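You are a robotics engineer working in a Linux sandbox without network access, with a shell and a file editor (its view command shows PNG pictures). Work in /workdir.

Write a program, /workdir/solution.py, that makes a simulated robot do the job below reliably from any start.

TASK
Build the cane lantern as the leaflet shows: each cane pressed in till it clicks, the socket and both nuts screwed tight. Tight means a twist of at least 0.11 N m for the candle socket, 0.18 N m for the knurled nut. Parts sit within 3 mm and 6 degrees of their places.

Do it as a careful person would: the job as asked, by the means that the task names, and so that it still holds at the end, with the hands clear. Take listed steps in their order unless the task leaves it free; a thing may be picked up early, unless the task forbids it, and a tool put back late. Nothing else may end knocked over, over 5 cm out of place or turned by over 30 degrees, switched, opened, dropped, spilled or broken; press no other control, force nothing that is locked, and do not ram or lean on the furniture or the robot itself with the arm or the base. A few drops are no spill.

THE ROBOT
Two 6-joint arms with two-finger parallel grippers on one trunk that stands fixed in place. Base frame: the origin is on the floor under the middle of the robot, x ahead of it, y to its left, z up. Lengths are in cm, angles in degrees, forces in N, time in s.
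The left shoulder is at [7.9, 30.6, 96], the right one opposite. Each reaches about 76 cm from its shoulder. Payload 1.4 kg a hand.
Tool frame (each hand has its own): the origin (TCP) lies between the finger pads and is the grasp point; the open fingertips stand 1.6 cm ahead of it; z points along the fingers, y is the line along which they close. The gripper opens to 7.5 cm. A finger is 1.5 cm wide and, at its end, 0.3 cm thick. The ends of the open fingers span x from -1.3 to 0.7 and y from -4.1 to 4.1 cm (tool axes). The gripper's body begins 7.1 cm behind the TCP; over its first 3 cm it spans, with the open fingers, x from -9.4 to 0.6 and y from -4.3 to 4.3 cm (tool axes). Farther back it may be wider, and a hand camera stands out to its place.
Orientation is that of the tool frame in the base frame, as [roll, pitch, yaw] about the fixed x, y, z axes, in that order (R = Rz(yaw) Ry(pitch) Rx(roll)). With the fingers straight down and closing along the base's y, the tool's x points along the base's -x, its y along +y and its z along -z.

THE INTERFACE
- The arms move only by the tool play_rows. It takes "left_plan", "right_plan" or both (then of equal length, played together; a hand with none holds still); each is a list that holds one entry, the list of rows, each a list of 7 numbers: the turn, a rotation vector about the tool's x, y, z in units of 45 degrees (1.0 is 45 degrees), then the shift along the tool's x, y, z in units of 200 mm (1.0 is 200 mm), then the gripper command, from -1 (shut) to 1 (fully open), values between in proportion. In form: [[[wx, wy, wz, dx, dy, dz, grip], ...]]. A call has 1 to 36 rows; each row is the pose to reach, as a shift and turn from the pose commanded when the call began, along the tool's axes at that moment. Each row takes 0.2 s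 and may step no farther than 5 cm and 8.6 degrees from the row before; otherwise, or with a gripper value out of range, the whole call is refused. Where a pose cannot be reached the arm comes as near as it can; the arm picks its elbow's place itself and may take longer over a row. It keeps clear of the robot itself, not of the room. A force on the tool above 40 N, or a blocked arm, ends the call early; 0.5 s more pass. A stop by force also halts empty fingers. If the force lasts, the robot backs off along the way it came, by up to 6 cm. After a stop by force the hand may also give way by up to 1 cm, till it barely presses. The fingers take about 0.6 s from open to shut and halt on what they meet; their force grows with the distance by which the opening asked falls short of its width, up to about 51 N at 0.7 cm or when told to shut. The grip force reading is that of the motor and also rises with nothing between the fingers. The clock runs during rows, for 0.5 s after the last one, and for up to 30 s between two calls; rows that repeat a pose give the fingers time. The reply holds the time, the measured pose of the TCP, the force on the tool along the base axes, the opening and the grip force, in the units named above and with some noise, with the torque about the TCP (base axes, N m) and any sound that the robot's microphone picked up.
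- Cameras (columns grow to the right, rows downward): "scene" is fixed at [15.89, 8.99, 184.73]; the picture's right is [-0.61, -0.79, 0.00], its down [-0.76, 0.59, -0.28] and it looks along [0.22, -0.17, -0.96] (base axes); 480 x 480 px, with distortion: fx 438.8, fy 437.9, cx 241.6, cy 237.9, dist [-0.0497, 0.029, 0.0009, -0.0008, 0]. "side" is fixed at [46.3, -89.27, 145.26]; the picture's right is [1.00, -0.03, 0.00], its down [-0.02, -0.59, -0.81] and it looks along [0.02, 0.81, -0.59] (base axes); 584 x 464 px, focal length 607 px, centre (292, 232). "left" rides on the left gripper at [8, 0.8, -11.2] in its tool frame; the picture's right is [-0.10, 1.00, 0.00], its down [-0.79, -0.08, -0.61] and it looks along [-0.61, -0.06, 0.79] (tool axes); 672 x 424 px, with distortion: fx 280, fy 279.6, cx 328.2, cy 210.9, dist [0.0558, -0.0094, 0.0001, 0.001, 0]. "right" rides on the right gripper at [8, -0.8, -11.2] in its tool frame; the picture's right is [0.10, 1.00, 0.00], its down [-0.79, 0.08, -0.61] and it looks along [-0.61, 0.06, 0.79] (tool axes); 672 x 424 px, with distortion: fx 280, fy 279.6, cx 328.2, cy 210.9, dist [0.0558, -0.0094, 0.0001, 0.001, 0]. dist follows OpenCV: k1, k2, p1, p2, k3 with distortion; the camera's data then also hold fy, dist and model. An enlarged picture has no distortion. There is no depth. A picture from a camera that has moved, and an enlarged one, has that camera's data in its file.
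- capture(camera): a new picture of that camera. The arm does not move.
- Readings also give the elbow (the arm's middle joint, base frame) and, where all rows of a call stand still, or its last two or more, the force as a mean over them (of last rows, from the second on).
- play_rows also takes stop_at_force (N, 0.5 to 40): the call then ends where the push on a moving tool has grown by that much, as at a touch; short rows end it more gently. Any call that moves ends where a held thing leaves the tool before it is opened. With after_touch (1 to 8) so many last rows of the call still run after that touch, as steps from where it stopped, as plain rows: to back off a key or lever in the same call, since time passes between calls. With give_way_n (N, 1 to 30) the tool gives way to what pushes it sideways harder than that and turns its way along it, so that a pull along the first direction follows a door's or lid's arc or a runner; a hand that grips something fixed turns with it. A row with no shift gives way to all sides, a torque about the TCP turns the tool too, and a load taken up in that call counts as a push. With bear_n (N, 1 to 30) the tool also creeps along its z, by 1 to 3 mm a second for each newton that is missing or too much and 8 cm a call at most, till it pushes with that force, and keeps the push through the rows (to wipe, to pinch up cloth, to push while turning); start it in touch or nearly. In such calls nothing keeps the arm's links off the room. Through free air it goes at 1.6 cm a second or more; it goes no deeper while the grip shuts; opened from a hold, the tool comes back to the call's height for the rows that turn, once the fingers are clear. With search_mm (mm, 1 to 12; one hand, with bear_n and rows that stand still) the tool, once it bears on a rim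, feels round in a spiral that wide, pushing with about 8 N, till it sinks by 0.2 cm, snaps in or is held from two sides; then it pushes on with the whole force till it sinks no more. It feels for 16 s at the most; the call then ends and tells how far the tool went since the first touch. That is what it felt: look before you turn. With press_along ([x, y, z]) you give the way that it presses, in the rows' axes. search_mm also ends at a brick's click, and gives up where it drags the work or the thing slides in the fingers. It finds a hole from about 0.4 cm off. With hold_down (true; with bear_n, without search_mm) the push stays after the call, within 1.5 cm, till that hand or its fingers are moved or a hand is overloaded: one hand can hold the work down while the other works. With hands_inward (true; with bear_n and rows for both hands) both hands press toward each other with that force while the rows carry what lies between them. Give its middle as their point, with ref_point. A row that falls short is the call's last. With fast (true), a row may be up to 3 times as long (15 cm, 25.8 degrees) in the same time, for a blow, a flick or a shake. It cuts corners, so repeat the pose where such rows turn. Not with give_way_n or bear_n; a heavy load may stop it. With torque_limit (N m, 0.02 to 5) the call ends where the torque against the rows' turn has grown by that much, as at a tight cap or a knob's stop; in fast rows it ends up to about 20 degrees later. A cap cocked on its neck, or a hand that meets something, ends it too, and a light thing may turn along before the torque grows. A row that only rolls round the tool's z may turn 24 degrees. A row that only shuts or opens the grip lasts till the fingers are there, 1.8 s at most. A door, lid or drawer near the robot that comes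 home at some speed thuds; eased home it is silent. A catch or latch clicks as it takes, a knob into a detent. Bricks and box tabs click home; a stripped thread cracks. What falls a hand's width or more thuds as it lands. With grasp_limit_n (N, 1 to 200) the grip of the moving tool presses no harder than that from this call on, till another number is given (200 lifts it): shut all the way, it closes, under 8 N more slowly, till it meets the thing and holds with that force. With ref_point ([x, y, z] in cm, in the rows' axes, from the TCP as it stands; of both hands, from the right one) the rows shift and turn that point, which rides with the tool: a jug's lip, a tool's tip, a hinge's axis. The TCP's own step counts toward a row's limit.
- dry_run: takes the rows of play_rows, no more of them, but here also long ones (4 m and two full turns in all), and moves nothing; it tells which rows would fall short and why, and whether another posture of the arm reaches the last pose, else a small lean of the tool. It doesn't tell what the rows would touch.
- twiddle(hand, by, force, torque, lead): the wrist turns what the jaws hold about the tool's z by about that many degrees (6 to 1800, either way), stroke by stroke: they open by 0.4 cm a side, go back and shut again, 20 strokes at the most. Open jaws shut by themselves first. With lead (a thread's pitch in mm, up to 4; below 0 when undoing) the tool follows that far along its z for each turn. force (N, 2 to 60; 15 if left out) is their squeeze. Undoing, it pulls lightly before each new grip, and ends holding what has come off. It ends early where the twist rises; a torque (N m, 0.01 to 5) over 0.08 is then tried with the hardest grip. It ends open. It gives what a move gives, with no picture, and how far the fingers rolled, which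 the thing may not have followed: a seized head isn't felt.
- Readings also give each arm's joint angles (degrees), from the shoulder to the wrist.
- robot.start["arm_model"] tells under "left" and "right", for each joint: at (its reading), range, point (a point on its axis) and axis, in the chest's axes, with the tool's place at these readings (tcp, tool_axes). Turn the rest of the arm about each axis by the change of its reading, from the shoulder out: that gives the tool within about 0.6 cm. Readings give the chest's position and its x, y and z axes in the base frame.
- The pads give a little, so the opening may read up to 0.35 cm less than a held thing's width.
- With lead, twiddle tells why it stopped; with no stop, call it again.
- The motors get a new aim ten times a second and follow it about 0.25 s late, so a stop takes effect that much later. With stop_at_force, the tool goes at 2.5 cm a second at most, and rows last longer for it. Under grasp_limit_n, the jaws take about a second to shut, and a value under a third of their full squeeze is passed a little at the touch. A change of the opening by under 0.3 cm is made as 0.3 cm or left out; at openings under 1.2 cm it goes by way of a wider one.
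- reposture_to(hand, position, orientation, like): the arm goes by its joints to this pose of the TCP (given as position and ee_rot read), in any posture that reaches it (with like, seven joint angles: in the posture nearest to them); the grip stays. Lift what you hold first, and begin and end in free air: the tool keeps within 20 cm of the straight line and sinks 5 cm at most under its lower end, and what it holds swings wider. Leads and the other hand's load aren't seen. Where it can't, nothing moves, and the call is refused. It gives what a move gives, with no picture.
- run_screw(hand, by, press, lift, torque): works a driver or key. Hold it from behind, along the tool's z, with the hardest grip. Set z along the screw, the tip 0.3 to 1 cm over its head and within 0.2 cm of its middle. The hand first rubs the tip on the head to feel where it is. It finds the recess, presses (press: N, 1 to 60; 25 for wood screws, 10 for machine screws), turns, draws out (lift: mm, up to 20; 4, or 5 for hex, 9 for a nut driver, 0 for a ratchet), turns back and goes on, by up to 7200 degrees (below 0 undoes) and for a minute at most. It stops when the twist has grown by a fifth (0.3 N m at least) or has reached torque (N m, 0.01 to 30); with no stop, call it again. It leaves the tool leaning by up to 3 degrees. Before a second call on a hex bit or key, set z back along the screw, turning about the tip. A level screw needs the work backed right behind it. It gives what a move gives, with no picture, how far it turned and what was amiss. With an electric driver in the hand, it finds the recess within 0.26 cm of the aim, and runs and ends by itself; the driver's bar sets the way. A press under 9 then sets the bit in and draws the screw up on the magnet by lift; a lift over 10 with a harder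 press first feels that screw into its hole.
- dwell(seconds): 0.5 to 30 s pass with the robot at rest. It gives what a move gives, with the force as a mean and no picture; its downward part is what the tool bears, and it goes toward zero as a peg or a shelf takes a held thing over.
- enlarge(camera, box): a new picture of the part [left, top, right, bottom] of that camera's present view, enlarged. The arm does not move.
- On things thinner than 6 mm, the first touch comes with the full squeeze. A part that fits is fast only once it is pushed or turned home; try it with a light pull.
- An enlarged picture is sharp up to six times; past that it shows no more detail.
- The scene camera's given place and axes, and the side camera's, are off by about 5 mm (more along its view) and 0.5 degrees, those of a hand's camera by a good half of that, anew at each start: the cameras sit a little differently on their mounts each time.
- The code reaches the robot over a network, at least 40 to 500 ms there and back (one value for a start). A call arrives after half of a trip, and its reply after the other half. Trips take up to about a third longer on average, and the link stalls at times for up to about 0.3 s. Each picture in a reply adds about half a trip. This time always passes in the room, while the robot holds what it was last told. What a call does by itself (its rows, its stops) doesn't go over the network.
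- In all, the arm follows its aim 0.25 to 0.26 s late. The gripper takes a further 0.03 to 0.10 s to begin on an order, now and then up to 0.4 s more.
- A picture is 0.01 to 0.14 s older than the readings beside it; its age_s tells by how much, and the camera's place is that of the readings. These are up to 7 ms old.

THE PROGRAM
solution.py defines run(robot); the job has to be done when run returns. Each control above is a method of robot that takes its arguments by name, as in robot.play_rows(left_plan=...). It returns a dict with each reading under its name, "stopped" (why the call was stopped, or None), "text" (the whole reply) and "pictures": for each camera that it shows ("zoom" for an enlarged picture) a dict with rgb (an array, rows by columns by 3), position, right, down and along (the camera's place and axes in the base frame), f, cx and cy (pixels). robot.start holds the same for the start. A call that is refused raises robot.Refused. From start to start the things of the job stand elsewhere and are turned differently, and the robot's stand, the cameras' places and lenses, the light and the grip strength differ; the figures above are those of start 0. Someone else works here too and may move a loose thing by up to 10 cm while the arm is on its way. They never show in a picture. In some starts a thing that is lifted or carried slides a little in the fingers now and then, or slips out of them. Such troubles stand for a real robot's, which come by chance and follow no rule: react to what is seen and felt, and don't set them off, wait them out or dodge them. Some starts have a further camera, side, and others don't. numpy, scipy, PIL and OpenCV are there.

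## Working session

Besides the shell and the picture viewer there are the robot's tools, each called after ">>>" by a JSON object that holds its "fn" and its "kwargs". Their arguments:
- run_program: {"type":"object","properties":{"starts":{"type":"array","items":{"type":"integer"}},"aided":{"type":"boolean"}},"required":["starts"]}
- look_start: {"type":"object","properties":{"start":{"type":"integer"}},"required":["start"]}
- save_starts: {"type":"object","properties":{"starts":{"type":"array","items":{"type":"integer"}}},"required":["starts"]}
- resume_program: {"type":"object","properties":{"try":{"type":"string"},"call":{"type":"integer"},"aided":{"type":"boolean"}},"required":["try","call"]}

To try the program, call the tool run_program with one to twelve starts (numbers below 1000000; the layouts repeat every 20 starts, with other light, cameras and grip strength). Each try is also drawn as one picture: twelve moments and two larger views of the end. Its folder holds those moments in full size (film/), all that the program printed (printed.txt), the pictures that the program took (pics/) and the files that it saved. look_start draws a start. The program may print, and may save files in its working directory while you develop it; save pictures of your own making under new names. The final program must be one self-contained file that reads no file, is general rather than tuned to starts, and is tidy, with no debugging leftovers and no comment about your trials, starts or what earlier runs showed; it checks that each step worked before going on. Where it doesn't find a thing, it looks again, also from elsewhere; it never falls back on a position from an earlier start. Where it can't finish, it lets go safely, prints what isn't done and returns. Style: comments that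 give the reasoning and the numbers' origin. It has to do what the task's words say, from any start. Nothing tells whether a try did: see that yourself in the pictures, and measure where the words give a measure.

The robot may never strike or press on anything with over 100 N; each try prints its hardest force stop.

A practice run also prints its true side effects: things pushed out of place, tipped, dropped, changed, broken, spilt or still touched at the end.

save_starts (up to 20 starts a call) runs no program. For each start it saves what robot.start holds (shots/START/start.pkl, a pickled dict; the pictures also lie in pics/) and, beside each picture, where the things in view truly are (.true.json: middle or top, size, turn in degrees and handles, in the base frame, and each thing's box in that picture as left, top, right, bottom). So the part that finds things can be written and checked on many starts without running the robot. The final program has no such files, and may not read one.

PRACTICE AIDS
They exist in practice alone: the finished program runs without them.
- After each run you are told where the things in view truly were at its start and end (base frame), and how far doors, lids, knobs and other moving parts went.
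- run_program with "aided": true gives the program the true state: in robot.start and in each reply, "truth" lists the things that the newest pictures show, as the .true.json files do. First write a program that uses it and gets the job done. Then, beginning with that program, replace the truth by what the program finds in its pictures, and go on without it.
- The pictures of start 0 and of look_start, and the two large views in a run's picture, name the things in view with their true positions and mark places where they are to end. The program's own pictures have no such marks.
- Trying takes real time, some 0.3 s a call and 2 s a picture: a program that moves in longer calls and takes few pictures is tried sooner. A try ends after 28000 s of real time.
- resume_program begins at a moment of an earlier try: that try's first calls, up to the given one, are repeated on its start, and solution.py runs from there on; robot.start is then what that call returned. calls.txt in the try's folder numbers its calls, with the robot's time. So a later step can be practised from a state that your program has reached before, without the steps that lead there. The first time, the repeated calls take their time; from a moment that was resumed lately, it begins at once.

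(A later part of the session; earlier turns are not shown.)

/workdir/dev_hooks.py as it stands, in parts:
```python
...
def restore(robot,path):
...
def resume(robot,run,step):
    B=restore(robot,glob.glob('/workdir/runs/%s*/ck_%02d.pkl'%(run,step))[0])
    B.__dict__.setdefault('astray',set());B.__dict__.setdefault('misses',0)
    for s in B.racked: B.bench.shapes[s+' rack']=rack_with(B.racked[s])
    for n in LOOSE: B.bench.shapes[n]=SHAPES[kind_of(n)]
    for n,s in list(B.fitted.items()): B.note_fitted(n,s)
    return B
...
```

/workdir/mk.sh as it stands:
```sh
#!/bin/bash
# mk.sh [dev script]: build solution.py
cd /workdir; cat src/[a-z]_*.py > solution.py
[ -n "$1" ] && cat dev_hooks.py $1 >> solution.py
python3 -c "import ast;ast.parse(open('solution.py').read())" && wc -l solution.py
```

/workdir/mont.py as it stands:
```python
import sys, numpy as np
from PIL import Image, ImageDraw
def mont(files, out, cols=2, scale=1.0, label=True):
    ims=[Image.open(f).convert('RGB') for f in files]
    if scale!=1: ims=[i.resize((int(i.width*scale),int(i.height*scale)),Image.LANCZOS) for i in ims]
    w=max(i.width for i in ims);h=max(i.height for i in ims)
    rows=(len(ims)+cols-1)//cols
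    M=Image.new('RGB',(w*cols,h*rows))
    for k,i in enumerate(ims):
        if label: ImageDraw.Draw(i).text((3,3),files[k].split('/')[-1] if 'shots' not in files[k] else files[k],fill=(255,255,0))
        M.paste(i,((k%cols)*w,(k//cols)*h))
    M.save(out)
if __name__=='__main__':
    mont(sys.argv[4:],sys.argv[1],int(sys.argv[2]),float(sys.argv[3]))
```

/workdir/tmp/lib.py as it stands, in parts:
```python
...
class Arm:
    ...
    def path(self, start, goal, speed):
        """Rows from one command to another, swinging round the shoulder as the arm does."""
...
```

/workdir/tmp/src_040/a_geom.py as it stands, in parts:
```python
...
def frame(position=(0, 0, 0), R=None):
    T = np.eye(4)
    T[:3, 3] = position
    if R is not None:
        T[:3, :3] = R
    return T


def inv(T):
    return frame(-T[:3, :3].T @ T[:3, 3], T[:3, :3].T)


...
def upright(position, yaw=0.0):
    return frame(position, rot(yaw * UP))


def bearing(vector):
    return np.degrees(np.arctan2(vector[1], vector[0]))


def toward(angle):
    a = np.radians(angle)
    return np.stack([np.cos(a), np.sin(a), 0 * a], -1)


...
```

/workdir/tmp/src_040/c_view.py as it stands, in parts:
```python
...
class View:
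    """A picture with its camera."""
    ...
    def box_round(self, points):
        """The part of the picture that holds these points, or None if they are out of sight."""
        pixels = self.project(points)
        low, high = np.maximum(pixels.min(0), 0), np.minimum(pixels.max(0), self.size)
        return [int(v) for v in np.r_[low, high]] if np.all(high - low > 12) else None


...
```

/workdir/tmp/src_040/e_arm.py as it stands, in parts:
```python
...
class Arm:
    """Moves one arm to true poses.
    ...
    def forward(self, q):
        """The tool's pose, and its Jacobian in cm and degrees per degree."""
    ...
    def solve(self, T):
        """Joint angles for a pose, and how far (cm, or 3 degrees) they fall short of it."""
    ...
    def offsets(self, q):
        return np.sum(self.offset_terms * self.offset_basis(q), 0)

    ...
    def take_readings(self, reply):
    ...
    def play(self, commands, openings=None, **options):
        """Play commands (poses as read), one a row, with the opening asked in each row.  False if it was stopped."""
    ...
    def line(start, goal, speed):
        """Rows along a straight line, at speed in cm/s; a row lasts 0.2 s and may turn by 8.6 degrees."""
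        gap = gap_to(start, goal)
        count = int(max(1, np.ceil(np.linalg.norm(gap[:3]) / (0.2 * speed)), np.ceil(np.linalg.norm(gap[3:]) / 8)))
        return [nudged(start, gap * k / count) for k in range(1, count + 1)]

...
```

View /workdir/runs/040_start84/film/07_142s.png

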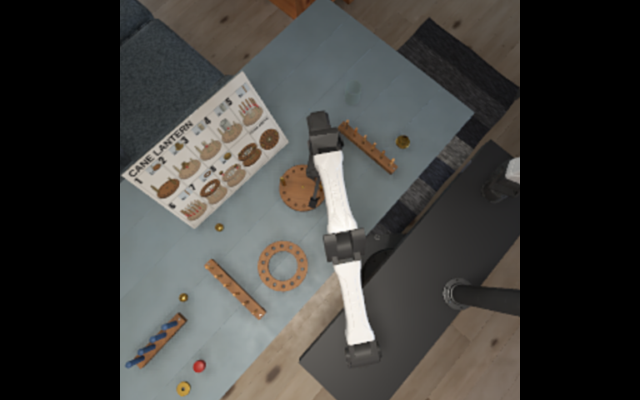

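```bash
cd /workdir; cat > x17.py <<'E'
@dev_run
def run(robot):
    a=Arm.__new__(Arm)
    B=resume(robot,'040_start84',0);a=B.arms[1];a.take_readings(robot.start);a.opening=3.2
    pl=[p for p in pickle.load(open('/workdir/runs/040_start84/plays.pkl','rb')) if p[1]==70][0]
    a.command=a.forward(pl[3][-1])[0]@inv(a.forward(pl[4])[0])@a.read
    def show(t):
        r=a.reply;print(t,'cmd',a.solve(a.command)[0].round(1),'q',a.q,'F',r['left_contact_force'],'M',r['left_moment'],'elbow',r['left_elbow'],r.get('stopped'),[k for k in r if 'reach' in k])
    print(robot.start['text'][:900]);show('start')
    side=View(robot.capture(camera='side')['pictures']['side'])
    def pic(n):
        p=robot.enlarge(camera='side',box=side.box_round(a.read[:3,3]+np.array([[-22,0,-8],[14,0,26]])))['pictures']['zoom'];cv2.imwrite('side_%s.png'%n,p['rgb'][...,::-1])
    pic('a');c=a.command.copy()
    a.play([c]*5);show('rest')
    for roll in (-8,-16,-24,-16,-8,0,8,16,24,32,16,0):
        a.play(a.line(a.command,c@upright(0,roll),3)+[c@upright(0,roll)]*3);show('roll %d'%roll)
        if roll==24: pic('b')
    inward=toward(bearing(a.shoulder-c[:3,3]))
    for d in (1,2,4,7):
        T=frame(c[:3,3]+d*inward,c[:3,:3]);a.play(a.line(a.command,T,3)+[T]*3);show('in %d'%d)
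E
bash mk.sh x17.py
```

```text
2227 solution.py
```

>>> {"fn": "resume_program", "kwargs": {"try": "040_start84", "call": 70}}

```text
start 84: the program ran to its end; ended at 176 s after 20 calls; force stops 6, the hardest at 40 N; side effects: none; picture: runs/041_start84/film.png
truly, at the start (base frame, cm): lantern foot middle [50.5, 5.4, 79.0], turned 34.0 degrees; short candle middle [34.5, 9.2, 75.9], turned 40.0 degrees; lantern glass middle [60.1, -29.7, 77.8], turned -117.0 degrees; lantern ring middle [38.1, 28.1, 74.7], turned -70.0 degrees; candle socket middle [36.6, -29.2, 75.5], turned -47.0 degrees; lantern cane middle [34.5, 43.0, 78.7], turned -90.0 degrees; lantern cane middle [38.3, 43.0, 78.7], turned -90.0 degrees; lantern cane middle [42.1, 43.0, 78.7], turned -90.0 degrees; lantern cane middle [45.9, 43.0, 78.7], turned -90.0 degrees; lantern cane middle [49.7, 43.0, 78.7], turned -90.0 degrees; lantern cane middle [53.5, 43.0, 78.7], turned -90.0 degrees; lantern cane middle [34.5, -19.0, 78.7], turned -90.0 degrees; lantern cane middle [38.3, -19.0, 78.7], turned -90.0 degrees; lantern cane middle [42.1, -19.0, 78.7], turned -90.0 degrees; lantern cane middle [45.9, -19.0, 78.7], turned -90.0 degrees; lantern cane middle [49.7, -19.0, 78.7], turned -90.0 degrees
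truly, at the end (base frame, cm): lantern foot middle [50.5, 5.4, 79.0], turned 34.0 degrees; short candle middle [34.5, 9.2, 75.9], turned 40.0 degrees; lantern glass middle [60.1, -29.7, 77.8], turned -117.0 degrees; lantern ring middle [38.1, 28.1, 74.7], turned -70.0 degrees; candle socket middle [36.6, -29.2, 75.5], turned -47.0 degrees; lantern cane middle [34.5, 43.0, 78.7], turned -90.0 degrees; lantern cane middle [38.3, 43.0, 78.7], turned -90.0 degrees; lantern cane middle [42.1, 43.0, 78.7], turned -90.0 degrees; lantern cane middle [45.9, 43.0, 78.7], turned -90.0 degrees; lantern cane middle [49.7, 43.0, 78.7], turned -90.0 degrees; lantern cane middle [53.5, 43.0, 78.7], turned -90.0 degrees; lantern cane middle [34.5, -19.0, 78.7], turned -90.0 degrees; lantern cane middle [38.3, -19.0, 78.7], turned -90.0 degrees; lantern cane middle [42.1, -19.0, 78.7], turned -90.0 degrees; lantern cane middle [45.9, -19.0, 78.7], turned -90.0 degrees; lantern cane middle [49.7, -19.0, 78.7], turned -90.0 degrees
27.7, 14.21, 104.91] stopped in row 4 (left hand): the force on the tool passed its limit at 40 N (the readings are from after the stop); the commanded pose is now the measured one []
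roll -8 cmd [ 36.3  69.7  29.2  71.2  86.5 -10.5] q [ 36.4  70.1  28.3  71.7  86.5 -10.5] F [-14.2, 11.2, -3.5] M [-0.02, -0.06, -0.05] elbow [27.61, 14.09, 105.01] stopped in row 9 (left hand): the force on the tool passed its limit at 40 N (the readings are from after the stop); the commanded pose is now the measured one []
roll 0 cmd [ 37.1  67.6  28.1  70.4  86.7 -19.4] q [ 37.1  67.8  27.6  70.7  86.7 -19.4] F [-0.4, 0.3, -2.7] M [-0.04, -0.06, -0.01] elbow [27.08, 14.12, 106.0] stopped in row 12 (left hand): the force on the tool passed its limit at 40 N (the readings are from after the stop); the commanded pose is now the measured one []
roll 8 cmd [ 37.8  64.7  29.3  82.1  86.7 -27.4] q [ 37.7  63.6  28.2  76.3  86.6 -27.4] F [1.8, 0.4, -0.9] M [-0.42, -0.56, 0.0] elbow [26.31, 14.3, 107.7] None []
roll 16 cmd [ 38.4  62.4  33.7  80.   86.7 -34.8] q [ 38.4  62.2  31.5  78.1  86.7 -34.7] F [6.4, -5.3, -0.3] M [-0.25, -0.34, -0.01] elbow [25.91, 14.2, 108.3] None []
roll 24 cmd [ 39.   60.2  38.   77.9  86.8 -42.3] q [ 38.9  58.6  36.9  79.3  86.8 -42. ] F [5.5, -4.1, 1.6] M [-0.01, 0.02, 0.02] elbow [25.1, 14.61, 109.8] None []
roll 32 cmd [ 39.5  58.   42.1  75.9  86.8 -49.8] q [ 39.5  57.2  40.5  78.   86.8 -49.5] F [6.8, -4.4, 2.8] M [-0.01, 0.06, -0.02] elbow [24.7, 14.6, 110.31] None []
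roll 16 cmd [ 38.4  62.4  33.7  80.   86.7 -34.8] q [ 38.7  60.8  33.5  78.1  86.8 -35. ] F [-7.6, 6.7, -4.2] M [-0.25, -0.34, -0.01] elbow [25.49, 14.29, 108.9] None []
roll 0 cmd [ 37.2  67.   24.8  84.4  86.7 -20. ] q [ 37.4  64.9  25.2  71.5  86.8 -20.1] F [-20.3, 15.8, -9.2] M [-0.95, -1.22, 0.0] elbow [26.6, 14.31, 107.19] None []
in 1 cmd [ 37.2  60.   38.4  77.8  86.7 -20. ] q [ 37.4  61.7  35.6  78.8  86.8 -20.1] F [11.9, -9.7, -0.1] M [-0.06, -0.13, -0.01] elbow [26.11, 14.7, 108.51] None []
in 2 cmd [ 37.2  55.5  46.9  73.8  86.7 -20. ] q [ 37.4  54.5  44.7  76.1  86.8 -20.1] F [4.9, -4.7, 2.4] M [0.03, 0.03, 0.0] elbow [24.71, 15.7, 111.31] None []
in 4 cmd [ 37.3  48.7  59.4  68.1  86.7 -20. ] q [ 37.4  47.6  58.3  70.5  86.8 -20.1] F [2.5, -2.2, 0.5] M [0.04, 0.04, 0.0] elbow [23.09, 16.91, 113.8] None []
in 7 cmd [ 37.3  40.5  73.5  62.1  86.7 -19.9] q [ 37.4  39.3  72.6  64.5  86.8 -20. ] F [2.6, -1.4, -0.4] M [0.04, 0.01, -0.02] elbow [20.89, 18.6, 116.41] None []
```

```bash
cd /workdir; cut -c1-330 runs/041_start84/printed.txt | head -22; python3 mont.py tmp/m.png 2 1 runs/041_start84/side_a.png runs/041_start84/side_b.png
```

```text
time: 143.2
left_position: [48.01, -1.18, 86.45]
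left_ee_rot: [179.0, 13.2, 122.3]
left_contact_force: [-18.0, 13.8, -7.6]
left_mean force: [-12.53, 9.74, -4.91]
left_moment: [-0.67, -0.86, -0.03]
left_width: 3.24
left_grasp_force: 0.2
left_joint angles: [37.1, 66.4, 0.0, 27.6, 73.3, 86.3, -20.1]
left_elbow: [26.9, 14.2, 106.61]
right_position: [15.27, -55.44, 93.86]
right_ee_rot: [180.0, 10.0, 110.2]
right_contact_force: [1.0, -0.9, 0.1]
right_mean force: [0.27, -0.2, 0.11]
right_moment: [0.0, -0.01, 0.02]
right_width: 7.49
right_grasp_force: 0.0
right_joint angles: [-70.0, 0.8, 0.0, 112.3, 56.9, 90.0, -0.2]
right_elbow: [6.79, -32.21, 122.4]
left joints allow a turn about the tool's z of: [100.0, -140.0]
chest position: [-0.01, 0.01, 96.02]
chest axes: [[1.0, 0.0, 0.0], [0.0, 1.0, 0.0], [0.0, 0.0, 1.0]]
```

View /workdir/tmp/m.png

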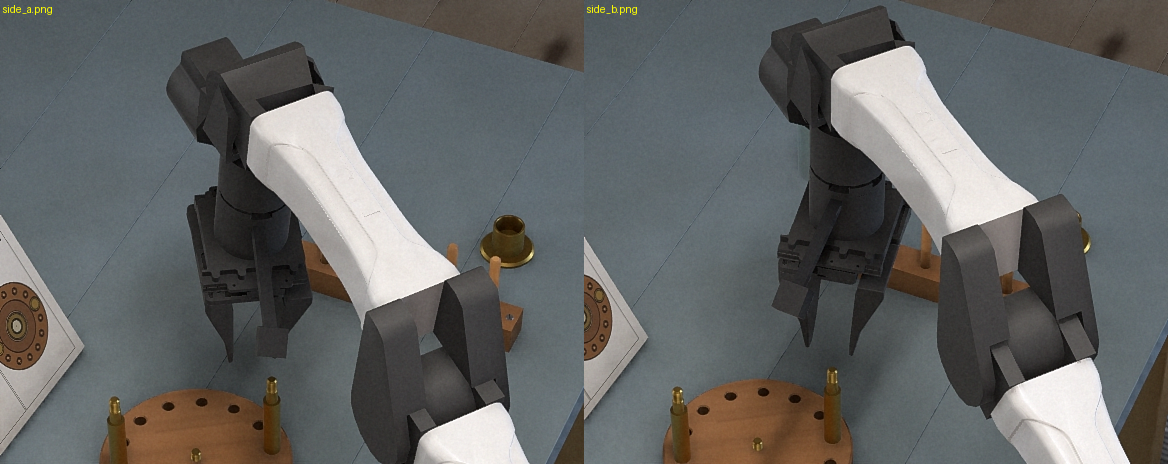

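```bash
cd /workdir; cat > t46.py <<'E'
from lib import *
import glob,zlib,io
exec(open('dev_hooks.py').read().split("CLS=")[1].split("def dev_run")[0].join(["CLS=",""]));
class D: pass
out=[]
for d in sorted(glob.glob('runs/03[1269]*')+glob.glob('runs/040*')):
    f=d+'/ck_00.pkl'
    if not os.path.exists(f): continue
    try: B=restore(None,f)
    except Exception as e: print(d,e);continue
    A={a.side:a for a in B.arms}
    for s,a in A.items():
        P=[p for p in pickle.load(open(d+'/plays.pkl','rb')) if p[0]==s and p[3][-1][2]>20 and p[3][-1][3]>70]
        if not P: continue
        p=max(P,key=lambda p:p[3][-1][3]);off=a.offsets(p[5])
        out.append((p[3][-1][3]+off[3],d[5:],s,p[3][-1][3],p[5][3],off))
for o in sorted(out,key=lambda o:-o[0])[:32]: print('%.1f %s %s cmd %.1f read %.1f defl %.1f'%(*o[:5],o[3]-o[4]),o[5].round(1))
E
python3 t46.py
```

```text
88.3 032_start58 left cmd 88.9 read 88.1 defl 0.8 [-1.2 -0.2  0.6 -0.6 -1.9 -1.9]
88.1 040_start95 right cmd 85.9 read 84.5 defl 1.4 [ 1.5  0.9 -0.7  2.2  2.7  0.7]
88.0 031_start23 right cmd 86.8 read 86.0 defl 0.8 [ 0.5  0.8 -0.4  1.2  2.4  0.6]
87.9 040_start89 right cmd 85.4 read 84.7 defl 0.7 [-1.3  0.8 -0.5  2.5  1.   2. ]
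87.9 031_start24 left cmd 84.2 read 79.4 defl 4.8 [-0.7 -0.4  0.8  3.7  3.4  2. ]
87.8 036_start75 left cmd 84.6 read 81.2 defl 3.4 [-0.2  0.5  0.4  3.2  2.6  2.6]
87.8 040_start84 left cmd 84.4 read 73.0 defl 11.4 [-0.7 -0.3  0.8  3.4  3.3  2.2]
87.5 031_start25 right cmd 85.3 read 84.1 defl 1.2 [ 0.4  0.8 -0.3  2.2  0.6 -2.6]
87.5 031_start25 left cmd 84.5 read 79.5 defl 5.0 [ 0.6  0.2 -0.3  3.   1.7 -4.1]
87.4 032_start35 left cmd 84.0 read 77.6 defl 6.4 [-0.4  0.2  0.4  3.4  2.5  3.1]
87.4 031_start21 right cmd 86.7 read 86.9 defl -0.2 [ 0.   0.3  0.   0.7 -0.1  1.6]
87.3 040_start85 right cmd 85.3 read 84.5 defl 0.8 [ 0.4  0.9 -0.   2.1  0.7 -2.8]
87.3 036_start74 left cmd 85.6 read 84.6 defl 1.0 [-2.3  0.2  0.2  1.8 -1.8  0.8]
87.2 032_start33 right cmd 85.6 read 84.3 defl 1.3 [-0.2  0.6 -0.2  1.7  1.3 -0.1]
87.2 036_start63 right cmd 85.9 read 85.6 defl 0.3 [ 0.6  0.7 -0.3  1.2  2.4  0.4]
87.1 040_start83 right cmd 85.7 read 84.6 defl 1.1 [ 0.5  0.8 -0.7  1.5  2.4  0.5]
87.0 036_start63 left cmd 85.9 read 84.6 defl 1.3 [ 0.2  0.3  0.2  1.1  0.8 -3.4]
87.0 040_start99 left cmd 85.8 read 85.3 defl 0.5 [-0.9 -0.1  0.2  1.1 -0.   2.3]
86.9 032_start35 right cmd 85.0 read 82.7 defl 2.3 [ 1.9  0.8 -0.1  1.9  2.7  0.6]
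86.9 040_start83 left cmd 85.4 read 83.3 defl 2.1 [ 0.5  0.3 -0.1  1.5  0.8 -3.9]
86.6 032_start39 left cmd 85.7 read 85.4 defl 0.3 [-0.9 -0.1  0.4  0.9 -0.1  1.9]
86.5 032_start54 left cmd 84.5 read 84.6 defl -0.1 [-2.6  0.2  0.2  1.9 -1.6  0.5]
86.5 036_start61 right cmd 85.8 read 85.4 defl 0.4 [ 0.   0.2  0.2  0.6 -0.1  1.3]
86.4 040_start81 right cmd 85.8 read 85.1 defl 0.7 [ 0.1  0.4  0.3  0.7 -0.   1.6]
86.2 031_start38 right cmd 86.8 read 86.7 defl 0.1 [-0.4 -0.1  0.5 -0.6 -1.1  0.5]
86.1 040_start92 right cmd 85.8 read 85.5 defl 0.3 [ 0.5  0.6 -0.3  0.3  1.8  0.7]
86.0 039_start62 left cmd 85.8 read 85.4 defl 0.4 [-1.5 -0.3  0.4  0.2  0.5  0.5]
86.0 032_start32 left cmd 85.8 read 84.6 defl 1.2 [ 0.4 -0.1  0.2  0.1  1.9  1.6]
85.9 036_start79 left cmd 84.7 read 83.8 defl 0.9 [-0.9 -0.  -0.   1.1 -0.1  2.1]
85.7 032_start31 left cmd 85.0 read 85.1 defl -0.1 [-1.  -0.1  0.6  0.7 -0.7  2.2]
85.6 036_start79 right cmd 85.8 read 84.8 defl 1.0 [-0.1 -0.1  0.3 -0.2 -1.2 -2.3]
85.6 032_start31 right cmd 86.2 read 86.5 defl -0.3 [-0.7 -0.6  0.9 -0.6 -2.7 -0.5]
```

```bash
cd /workdir; w(){ L=runs/040_start$1/log.txt; n=$(grep -n "^\[$2 .*SETBACK" $L|head -1|cut -d: -f1); sed -n "$((n-$3)),$((n-1))p" $L|cut -c1-170; echo; }; w 83 306 9; w 85 893 9; w 97 1024 9; w 85 76 7; w 87 95 5; w 87 293 6;  python3 mont.py tmp/m.png 3 0.7 $(ls runs/040_start83/f0306* | head -1) $(ls runs/040_start85/f0893* | head -1) $(ls runs/040_start97/f1024* | head -1) $(ls runs/040_start85/f0076* | head -1) $(ls runs/040_start87/f0293* | head -1) $(ls runs/040_start97/f1065* | head -1)
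```

```text
[303 583s] lower_into> right candle [35.38  5.82 81.07] heading 59 lean 0
[303 583s]   stand_off shift [ -3.   -18.    -3.28] low 3.0
[303 583s]    carry candle top 3.0 to [ 32.36 -12.26]
[305 586s]    fit f0305_88.jpg r1.1 sup 1.00 n 30 step [-0.01 -0.02  0.01  0.28 -0.76  0.  ]
[305 586s]    fit f0305_89.jpg r1.1 sup 1.00 n 30 step [ 0.03 -0.02 -0.04  0.28 -1.33  0.01]
[305 586s]   look_in_hand candle sup 1.00 [ 32.16 -12.34  76.75] yaw 13.8 tilt 0.5 pinch [-0.08 -0.02  1.51] mid -0.01 TRUE [32.7, -12.4] z[76.5, 80.4] yaw 117.0 tilt 1
[306 586s]    fit f0306_90.jpg r7.8 sup 0.52 n 289 step [-0.2   0.1   0.16  0.02  0.04 -0.7 ]
[306 586s]    fit f0306_91.jpg r7.8 sup 0.52 n 289 step [-0.2   0.1   0.16  0.02  0.04 -0.72]
[306 586s]    fit f0306_92.jpg r7.8 sup 0.52 n 289 step [-0.2   0.1   0.16  0.02  0.04 -0.72]

[890 1443s] lower_into> left ring [32.36 -5.99 83.28] heading -101 lean 0
[890 1443s]   stand_off shift [ 3.   21.   -8.71] low 3.0
[890 1443s]    carry ring top 2.8 to [35.4  15.22]
[892 1448s]    fit f0892_195.jpg r7.8 sup 1.00 n 324 step [-0.04 -0.05  0.01 -0.1  -0.08  2.09]
[892 1448s]    fit f0892_196.jpg r7.8 sup 1.00 n 324 step [-0.04 -0.05  0.01 -0.1  -0.07  2.09]
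[892 1448s]   look_in_hand ring sup 1.00 [41.48 13.67 76.54] yaw -89.7 tilt 0.1 pinch [-0.25 -0.06  1.52] mid 0.00 TRUE [42.6, 13.5] z[76.5, 78.1] yaw -167.0 tilt 1
[893 1448s]    fit f0893_197.jpg r7.8 sup 0.35 n 238 step [-0.11 -0.4  -0.03 -0.   -0.04 -1.73]
[893 1448s]    fit f0893_198.jpg r7.8 sup 0.36 n 237 step [-0.11 -0.24  0.05 -0.01 -0.02 -1.89]
[893 1448s]    fit f0893_199.jpg r7.8 sup 0.35 n 238 step [-0.11 -0.34 -0.   -0.01 -0.04 -1.85]

[1021 1718s] lower_into> right nut 2 [43.23 -2.7  85.01] heading 75 lean 10
[1021 1718s]   stand_off shift [12.   -9.   -8.62] low 3.0
[1021 1718s]    carry nut 2 top 2.9 to [ 55.28 -11.66]
[1023 1722s]    fit f1023_228.jpg r1.3 sup 1.00 n 18 step [ 0.    0.    0.03 -0.    0.24  0.  ]
[1023 1722s]    fit f1023_229.jpg r1.3 sup 1.00 n 18 step [ 0.    0.    0.03 -0.    0.42  0.  ]
[1023 1722s]   look_in_hand nut 2 sup 1.00 [ 55.37 -11.82  76.75] yaw 52.5 tilt 0.8 pinch [0.15 0.03 1.63] mid 0.02 
[1024 1722s]    fit f1024_230.jpg r7.8 sup 0.51 n 459 step [ 0.15 -0.42  0.11 -0.14 -0.11 -0.3 ]
[1024 1722s]    fit f1024_231.jpg r7.8 sup 0.51 n 459 step [ 0.15 -0.42  0.11 -0.14 -0.12 -0.3 ]
[1024 1722s]    fit f1024_232.jpg r7.8 sup 0.48 n 461 step [ 0.15 -0.34  0.11 -0.11 -0.16  0.2 ]

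[70 141s]   spot foot [51.9   1.23 73.73] yaw 87.6 tilt 0.1 TRUE [52.9, 0.9] z[74.0, 84.0] yaw -93.0 tilt 0
[73 156s]    fit f0073_59.jpg r2.8 sup 0.91 n 159 step [ 0.32  0.37 -0.29 -0.05 -0.03  0.  ]
[73 156s]   spot glass [ 47.39 -12.31  73.49] yaw 0.0 tilt 0.1 TRUE [48.3, -12.7] z[74.0, 81.6] yaw -12.0 tilt 0
[73 156s] approach> right glass [ 47.39 -12.31  80.78] heading 23 lean 0
[76 163s]    fit f0076_60.jpg r2.8 sup 0.33 n 159 step [-0.53  0.38  0.09 -0.04 -0.04  0.  ]
[76 163s]    fit f0076_61.jpg r2.8 sup 0.36 n 159 step [-0.54  0.27  0.16 -0.08 -0.07  0.  ]
[76 163s]    fit f0076_62.jpg r2.8 sup 0.33 n 159 step [-0.1  -0.08  0.26 -0.08 -0.02  0.  ]

[91 179s]   steer z 80.63 miss [ 0.01 -0.13 -0.09 -0.19  0.01 -0.26]
[92 180s]   steer z 80.23 miss [ 0.05  0.08  0.09 -0.09 -0.28 -0.19]
[93 181s]   grip (0, 200) width 1.36
[94 184s]    carry foot top 2.0 to [39.15 -3.97]
[95 187s]    play_rows {'stopped': 'stopped in row 9 (right hand): the held thing left the tool; the commanded pose is now the measured one', 'stopped in row 9 (right han

[290 518s]    fit f0290_74.jpg r1.1 sup 0.93 n 67 step [ 0.24  0.31  0.29 -0.01 -0.08 -0.  ]
[290 518s]   spot candle [ 42.03 -10.41  74.29] yaw -0.0 tilt 0.1 TRUE [41.3, -10.5] z[74.0, 77.9] yaw 122.0 tilt 0
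[290 518s] approach> right candle [ 41.88 -10.5   77.88] heading 30 lean 10
[293 526s]    fit f0293_75.jpg r1.1 sup 0.07 n 67 step [-0.21  0.83  0.01  0.   -0.   -0.  ]
[293 526s]    fit f0293_76.jpg r1.1 sup 0.07 n 67 step [-0.21  0.4   0.   -0.   -0.   -0.  ]
[293 526s]    fit f0293_77.jpg r1.1 sup 0.06 n 67 step [-0.18 -0.09 -0.    0.    0.   -0.  ]
```

View /workdir/tmp/m.png

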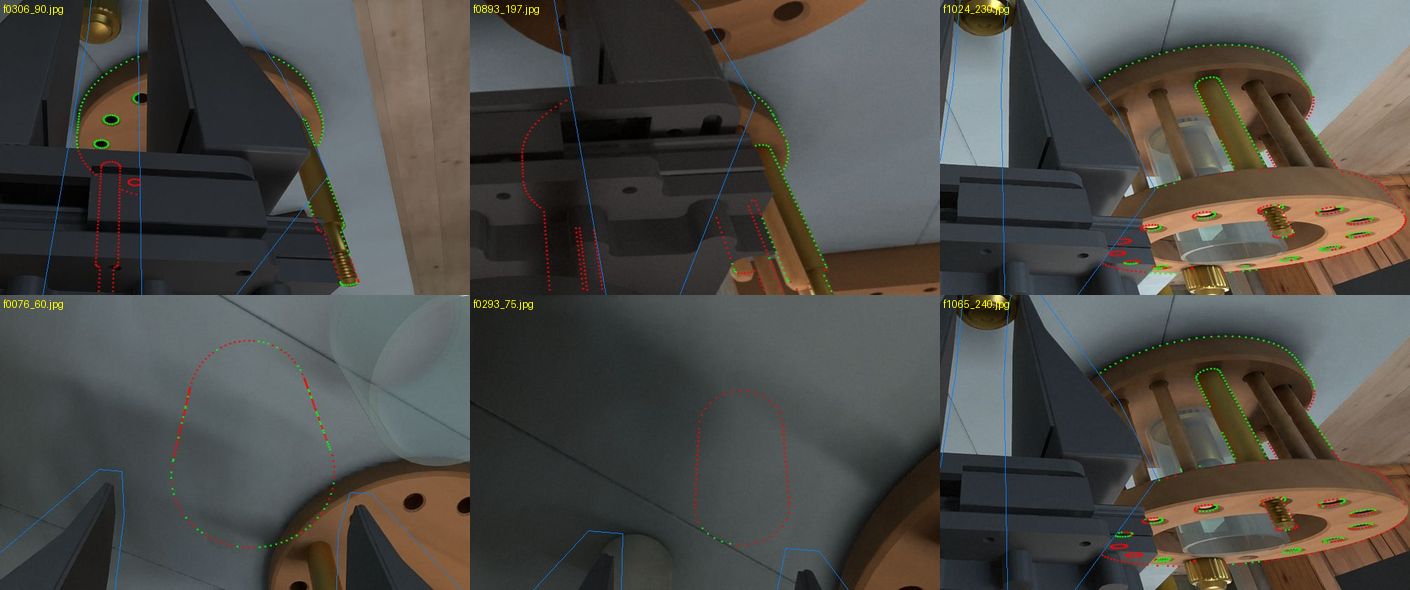

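```bash
cd /workdir; ls; wc -l src/*; cat mk.sh; cat src/a_geom.py src/b_parts.py
```

```text
bot.py
cam.py
dev_hooks.py
dev_tiles.py
ed.py
exp1.py
exp2.py
exp3.py
exp4.py
exp5.py
fit0.py
fit1.py
kin.py
lib.py
meas.py
mk.sh
mont.py
pics
runs
sb.sh
shots
solution.py
src
start0
t1.py
t10.py
t11.py
t12.py
t13.py
t14.py
t15.py
t16.py
t17.py
t18.py
t19.py
t2.py
t20.py
t21.py
t22.py
t23.py
t24.py
t25.py
t26.py
t27.py
t28.py
t29.py
t3.py
t30.py
t31.py
t32.py
t33.py
t34.py
t35.py
t36.py
t37.py
t38.py
t39.py
t4.py
t40.py
t41.py
t42.py
t43.py
t44.py
t45.py
t46.py
t5.py
t6.py
t7.py
t8.py
t9.py
tmp
x1.py
x10.py
x11.py
x12.py
x13.py
x14.py
x15.py
x16.py
x17.py
x2.py
x3.py
x4.py
x5.py
x6.py
x7.py
x8.py
x9.py
   111 src/a_geom.py
   128 src/b_parts.py
    81 src/c_view.py
   158 src/d_fit.py
   285 src/e_arm.py
   177 src/f_survey.py
   367 src/g_bench.py
   333 src/h_hands.py
   410 src/i_build.py
  2050 total
#!/bin/bash
# mk.sh [dev script]: build solution.py
cd /workdir; cat src/[a-z]_*.py > solution.py
[ -n "$1" ] && cat dev_hooks.py $1 >> solution.py
python3 -c "import ast;ast.parse(open('solution.py').read())" && wc -l solution.py
"""Build the cane lantern: socket, candle, glass, twelve canes, ring and two nuts.

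Lengths are in cm and angles in degrees unless a name says otherwise.  Poses are 4x4 matrices in the base
frame.  The scene camera finds the parts to about a centimetre.  Everything finer is seen by the hand that does
the work, by fitting a part's outline to an enlarged picture shortly before it is taken or put down.
"""
from collections import namedtuple
from contextlib import contextmanager, suppress
from functools import lru_cache, partial
from itertools import product

import cv2
import numpy as np
from scipy.ndimage import gaussian_filter1d
from scipy.spatial import ConvexHull

UP = np.array([0.0, 0.0, 1.0])


class Setback(Exception):
    """A step did not work; whoever catches this looks again and has another go."""


class Lost(Setback):
    """A thing is not where it was last seen, so the whole table has to be looked over."""

    def __init__(self, name):
        super().__init__('the %s is not where it was' % name)
        self.name = name


# ---------------------------------------------------------------- geometry

def rot(vector):
    """The rotation matrix of a rotation vector in degrees."""
    return cv2.Rodrigues(np.radians(np.asarray(vector, float)))[0]


def rotvec(R):
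    return np.degrees(cv2.Rodrigues(np.ascontiguousarray(R))[0].ravel())


def squared_up(M):
    """The rotation nearest to a matrix of rounded axes."""
    U, _, V = np.linalg.svd(M)
    return U @ V


def frame(position=(0, 0, 0), R=None):
    T = np.eye(4)
    T[:3, 3] = position
    if R is not None:
        T[:3, :3] = R
    return T


def inv(T):
    return frame(-T[:3, :3].T @ T[:3, 3], T[:3, :3].T)


def carried(T, points):
    return np.asarray(points, float) @ T[:3, :3].T + T[:3, 3]


def nudged(T, step):
    """T shifted by step[:3] and turned about its own origin by step[3:], both along the base axes."""
    return frame(T[:3, 3] + step[:3], rot(step[3:6]) @ T[:3, :3])


def gap_to(T, goal):
    """The step that nudges T onto goal."""
    return np.r_[goal[:3, 3] - T[:3, 3], rotvec(goal[:3, :3] @ T[:3, :3].T)]


def raised(T, height):
    return frame(T[:3, 3] + height * UP, T[:3, :3])


def upright(position, yaw=0.0):
    return frame(position, rot(yaw * UP))


def bearing(vector):
    return np.degrees(np.arctan2(vector[1], vector[0]))


def toward(angle):
    a = np.radians(angle)
    return np.stack([np.cos(a), np.sin(a), 0 * a], -1)


def wrapped(angle, period=360.0):
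    return (angle + period / 2) % period - period / 2


def tilt_of(T):
    return np.degrees(np.arccos(np.clip(T[2, 2], -1, 1)))


def flat_distance(a, b):
    return np.linalg.norm((np.asarray(a) - b)[..., :2], axis=-1)


def hand_pose(position, heading, lean=0.0):
    """Fingers down and closing level, leaning forward by lean; the camera looks along heading."""
    return frame(position, rot(heading * UP) @ rot([0, -lean, 0]) @ np.diag([-1.0, 1.0, -1.0]))


def heading_of(T):
    return bearing(T[:3, 1]) - 90


# ---------------------------------------------------------------- the parts

# Pictures are turned into three tones (see tones_of).  A material is the mix of them that steps down by about 1
# from a part to what lies behind it.
WOOD = (1.2, 0.0, 0.0)
BRASS = (0.0, 4.0, 0.0)
WAX = (4.0, 0.0, 0.7)
PANE = (-1.0, 35.0, 0.0)
SHADE = (0.0, 0.0, -1.5)
NOTHING = (0.0, 0.0, 0.0)


class Shape:
    """A part as upright barrels (x, y, radius, bottom, top, material) and holes (x, y, radius, z, material).

    The origin is the middle of its underside.  Screens are barrels that hide edges but are not fitted.  A rack
    also has a wooden block (length, width, height).  A fallen part has its upright shape and that one's pose (laid).
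    """

    def __init__(self, barrels=(), holes=(), screens=(), block=None, laid=None):
        self.barrels, self.holes, self.screens = list(barrels), list(holes), list(screens)
        self.block, self.laid = block, laid

    def __add__(self, other):
        return Shape(self.barrels + other.barrels, self.holes + other.holes, self.screens + other.screens, self.block, self.laid)

    def at(self, offset):
        x, y, z = offset
        shifted = [[(a + x, b + y, r, low + z, high + z, m) for a, b, r, low, high, m in group]
                   for group in (self.barrels, self.screens)]
        return Shape(shifted[0], [(a + x, b + y, r, h + z, m) for a, b, r, h, m in self.holes], shifted[1])

    def as_screen(self):
        return Shape(screens=self.barrels + self.screens)

    def fallen(self):
        """This barrel on its side, with its foot toward +x.  For the room that it takes, it is a row of upright ones."""
        _, _, radius, low, high, material = self.barrels[0]
        half = (low + high) / 2
        row = [(x, 0, radius, 0, 2 * radius, material) for x in np.linspace(radius / 2 - half, half - radius / 2, 9)]
        return Shape(row, laid=(self, frame([half, 0, radius], rot([0, -90, 0]))))

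    @property
    def radius(self):
        return max(np.hypot(x, y) + r for x, y, r, *_ in self.barrels)

    @property
    def height(self):
        return max(barrel[4] for barrel in self.barrels)

    def hull(self, margin, levels=2):
        """Points round the part, with a margin, less than a cane's width apart."""
        return np.vstack([[x, y, z] + (r + margin) * toward(np.linspace(0, 360, max(12, int(8 * r)), endpoint=False))
                          for x, y, r, low, high, _ in self.barrels for z in np.linspace(low, high, levels)])


# Sizes were measured in enlarged pictures.  Foot and ring share 14 stations; the posts stand at 0 and 7.
PLATE_RADIUS, RING_BORE, STATION_RADIUS = 7.8, 4.6, 6.2
FOOT_TOP, STUD_TOP, RING_HEIGHT, POST_SHOULDER, POST_TOP = 1.8, 2.62, 1.4, 7.6, 10.0
CANE_RADIUS, CANE_LENGTH, CANE_SEAT = 0.45, 8.2, 0.6  # a cane ends as high above the table in rack and foot
RACK_TOP, RACK_PITCH, RACK_SIZE = 2.55, 3.8, (23.8, 3.0)
STATION_ANGLES = np.arange(14) * 360 / 14
STATIONS = STATION_RADIUS * toward(STATION_ANGLES)
POSTS = (0, 7)
HOLES = [k for k in range(14) if k not in POSTS]

# The outlines end where the chamfers begin, a little short of the faces.
POST = Shape([(0, 0, 0.64, FOOT_TOP, POST_SHOULDER, BRASS), (0, 0, 0.39, POST_SHOULDER, POST_TOP - 0.05, BRASS)])
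POST_ENDS = STATIONS[list(POSTS), None] + np.linspace(9.2, 9.8, 7)[:, None] * UP  # brass, with or without ring and nuts
PLATE = Shape([(0, 0, 7.78, 0.2, FOOT_TOP - 0.15, WOOD)], screens=[(0, 0, 0.4, FOOT_TOP, STUD_TOP, BRASS)])
BARE_FOOT = PLATE + POST.at(STATIONS[0]) + POST.at(STATIONS[7])
FOOT_HOLE = Shape(holes=[(0, 0, 0.45, FOOT_TOP - 0.05, SHADE)])
FOOT = sum((FOOT_HOLE.at(STATIONS[k]) for k in HOLES), BARE_FOOT)
RING = Shape([(0, 0, 7.78, 0.1, RING_HEIGHT - 0.1, WOOD)],
             [(x, y, 0.49, RING_HEIGHT - 0.15, SHADE) for x, y, _ in STATIONS])
RING_WALL = Shape(screens=[(x, y, 1.65, 0, RING_HEIGHT, WOOD) for x, y, _ in STATION_RADIUS * toward(np.arange(0, 360, 12))])
CANE = Shape([(0, 0, CANE_RADIUS, 0.22, CANE_LENGTH - 0.22, WOOD)])
SOCKET = Shape([(0, 0, 2.39, 0, 0.23, BRASS), (0, 0, 1.38, 0.4, 2.95, BRASS)])
CANDLE = Shape([(0, 0, 1.1, 0, 3.35, WAX)])
GLASS = Shape([(0, 0, 2.78, 0, 7.6, PANE)])
NUT = Shape([(0, 0, 1.27, 0.1, 1.2, BRASS), (0, 0, 0.7, 1.2, 1.65, BRASS)])

RACK_PLACES = np.array([[(k - 2.5) * RACK_PITCH, 0, CANE_SEAT] for k in range(6)])


def rack_with(places):
    """A rack with canes in these of its six places.  For what it hides, its block is a row of screens."""
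    block = Shape(screens=[(x, 0, 1.6, 0, RACK_TOP, WOOD) for x in np.linspace(-10.6, 10.6, 15)], block=(*RACK_SIZE, RACK_TOP))
    empty = Shape(holes=[(0, 0, 0.48, RACK_TOP - CANE_SEAT, SHADE)])
    return sum(((CANE if k in places else empty).at(place) for k, place in enumerate(RACK_PLACES)), block)


FULL_RACK = rack_with(range(6))
FALLEN = 'fallen-'
SHAPES = {'foot': FOOT, 'ring': RING, 'socket': SOCKET, 'candle': CANDLE, 'glass': GLASS, 'nut': NUT, 'cane': CANE,
          FALLEN + 'cane': CANE.fallen(), FALLEN + 'glass': GLASS.fallen()}

# How a part is taken: the height of the fingertips on it, its width there, the opening that clears it, the squeeze
# and its weight (N); where it is pinched, from which headings, and the turn after which it looks the same.
# The foot is carried by a post and the ring by its wall, both with the pads across the lever of their weight.
Grasp = namedtuple('Grasp', 'tip width opening force weight pinch headings period', defaults=[np.zeros(3), (0,), 0])
GRASPS = {'foot': Grasp(5.6, 1.3, 3.2, 200, 4.0, STATIONS[0], (90, 65, 115, -90, -65, -115), 180),
          'ring': Grasp(0.3, 3.2, 4.6, 200, 1.0, STATIONS[0], (90, -90), 360 / 14),
          'socket': Grasp(1.3, 2.8, 4.2, 30, 0.8), 'candle': Grasp(2.2, 2.2, 3.8, 15, 0.1),
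          'glass': Grasp(5.4, 5.6, 7.5, 15, 0.8), 'nut': Grasp(0.45, 2.6, 4.0, 30, 0.5),
          'cane': Grasp(6.5, 0.9, 2.2, 200, 0.0),
          FALLEN + 'cane': Grasp(0.0, 0.9, 2.6, 200, 0.0, np.array([-2.2, 0, 0]), (0,), 180),
          FALLEN + 'glass': Grasp(1.9, 5.6, 7.5, 15, 0.8, np.array([-1.2, 0, 0]), (0,), 180)}

# How a part goes onto the lantern: its seat's height over the table, how far above that it would land on a miss
# (mouth), and how far above it a light push leaves it once it has gone in (rest).  The slanting view of a hand's
# camera puts the seat a little too near, by ahead.  twist is the least that the task calls tight, in N m.
Fitting = namedtuple('Fitting', 'seat mouth rest ahead twist', defaults=[0.1, 0])
FITTINGS = {'socket': Fitting(FOOT_TOP, STUD_TOP - FOOT_TOP, 0.37, 0.17, 0.11),
            'candle': Fitting(FOOT_TOP + 1.45, 1.55, 0.0), 'glass': Fitting(FOOT_TOP, 0.4, 0.0),
            'cane': Fitting(CANE_SEAT, FOOT_TOP - CANE_SEAT, 0.1),
            'ring': Fitting(POST_SHOULDER, POST_TOP - POST_SHOULDER, 0.0, 0.04),
            'nut': Fitting(POST_SHOULDER + RING_HEIGHT, 1.0, 0.75, 0.04, 0.18)}
INTO_RACK = Fitting(CANE_SEAT, RACK_TOP - CANE_SEAT, 0.0)


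def kind_of(name):
    return name.split()[0]


def grasp_of(name):
    return GRASPS[kind_of(name)]
```

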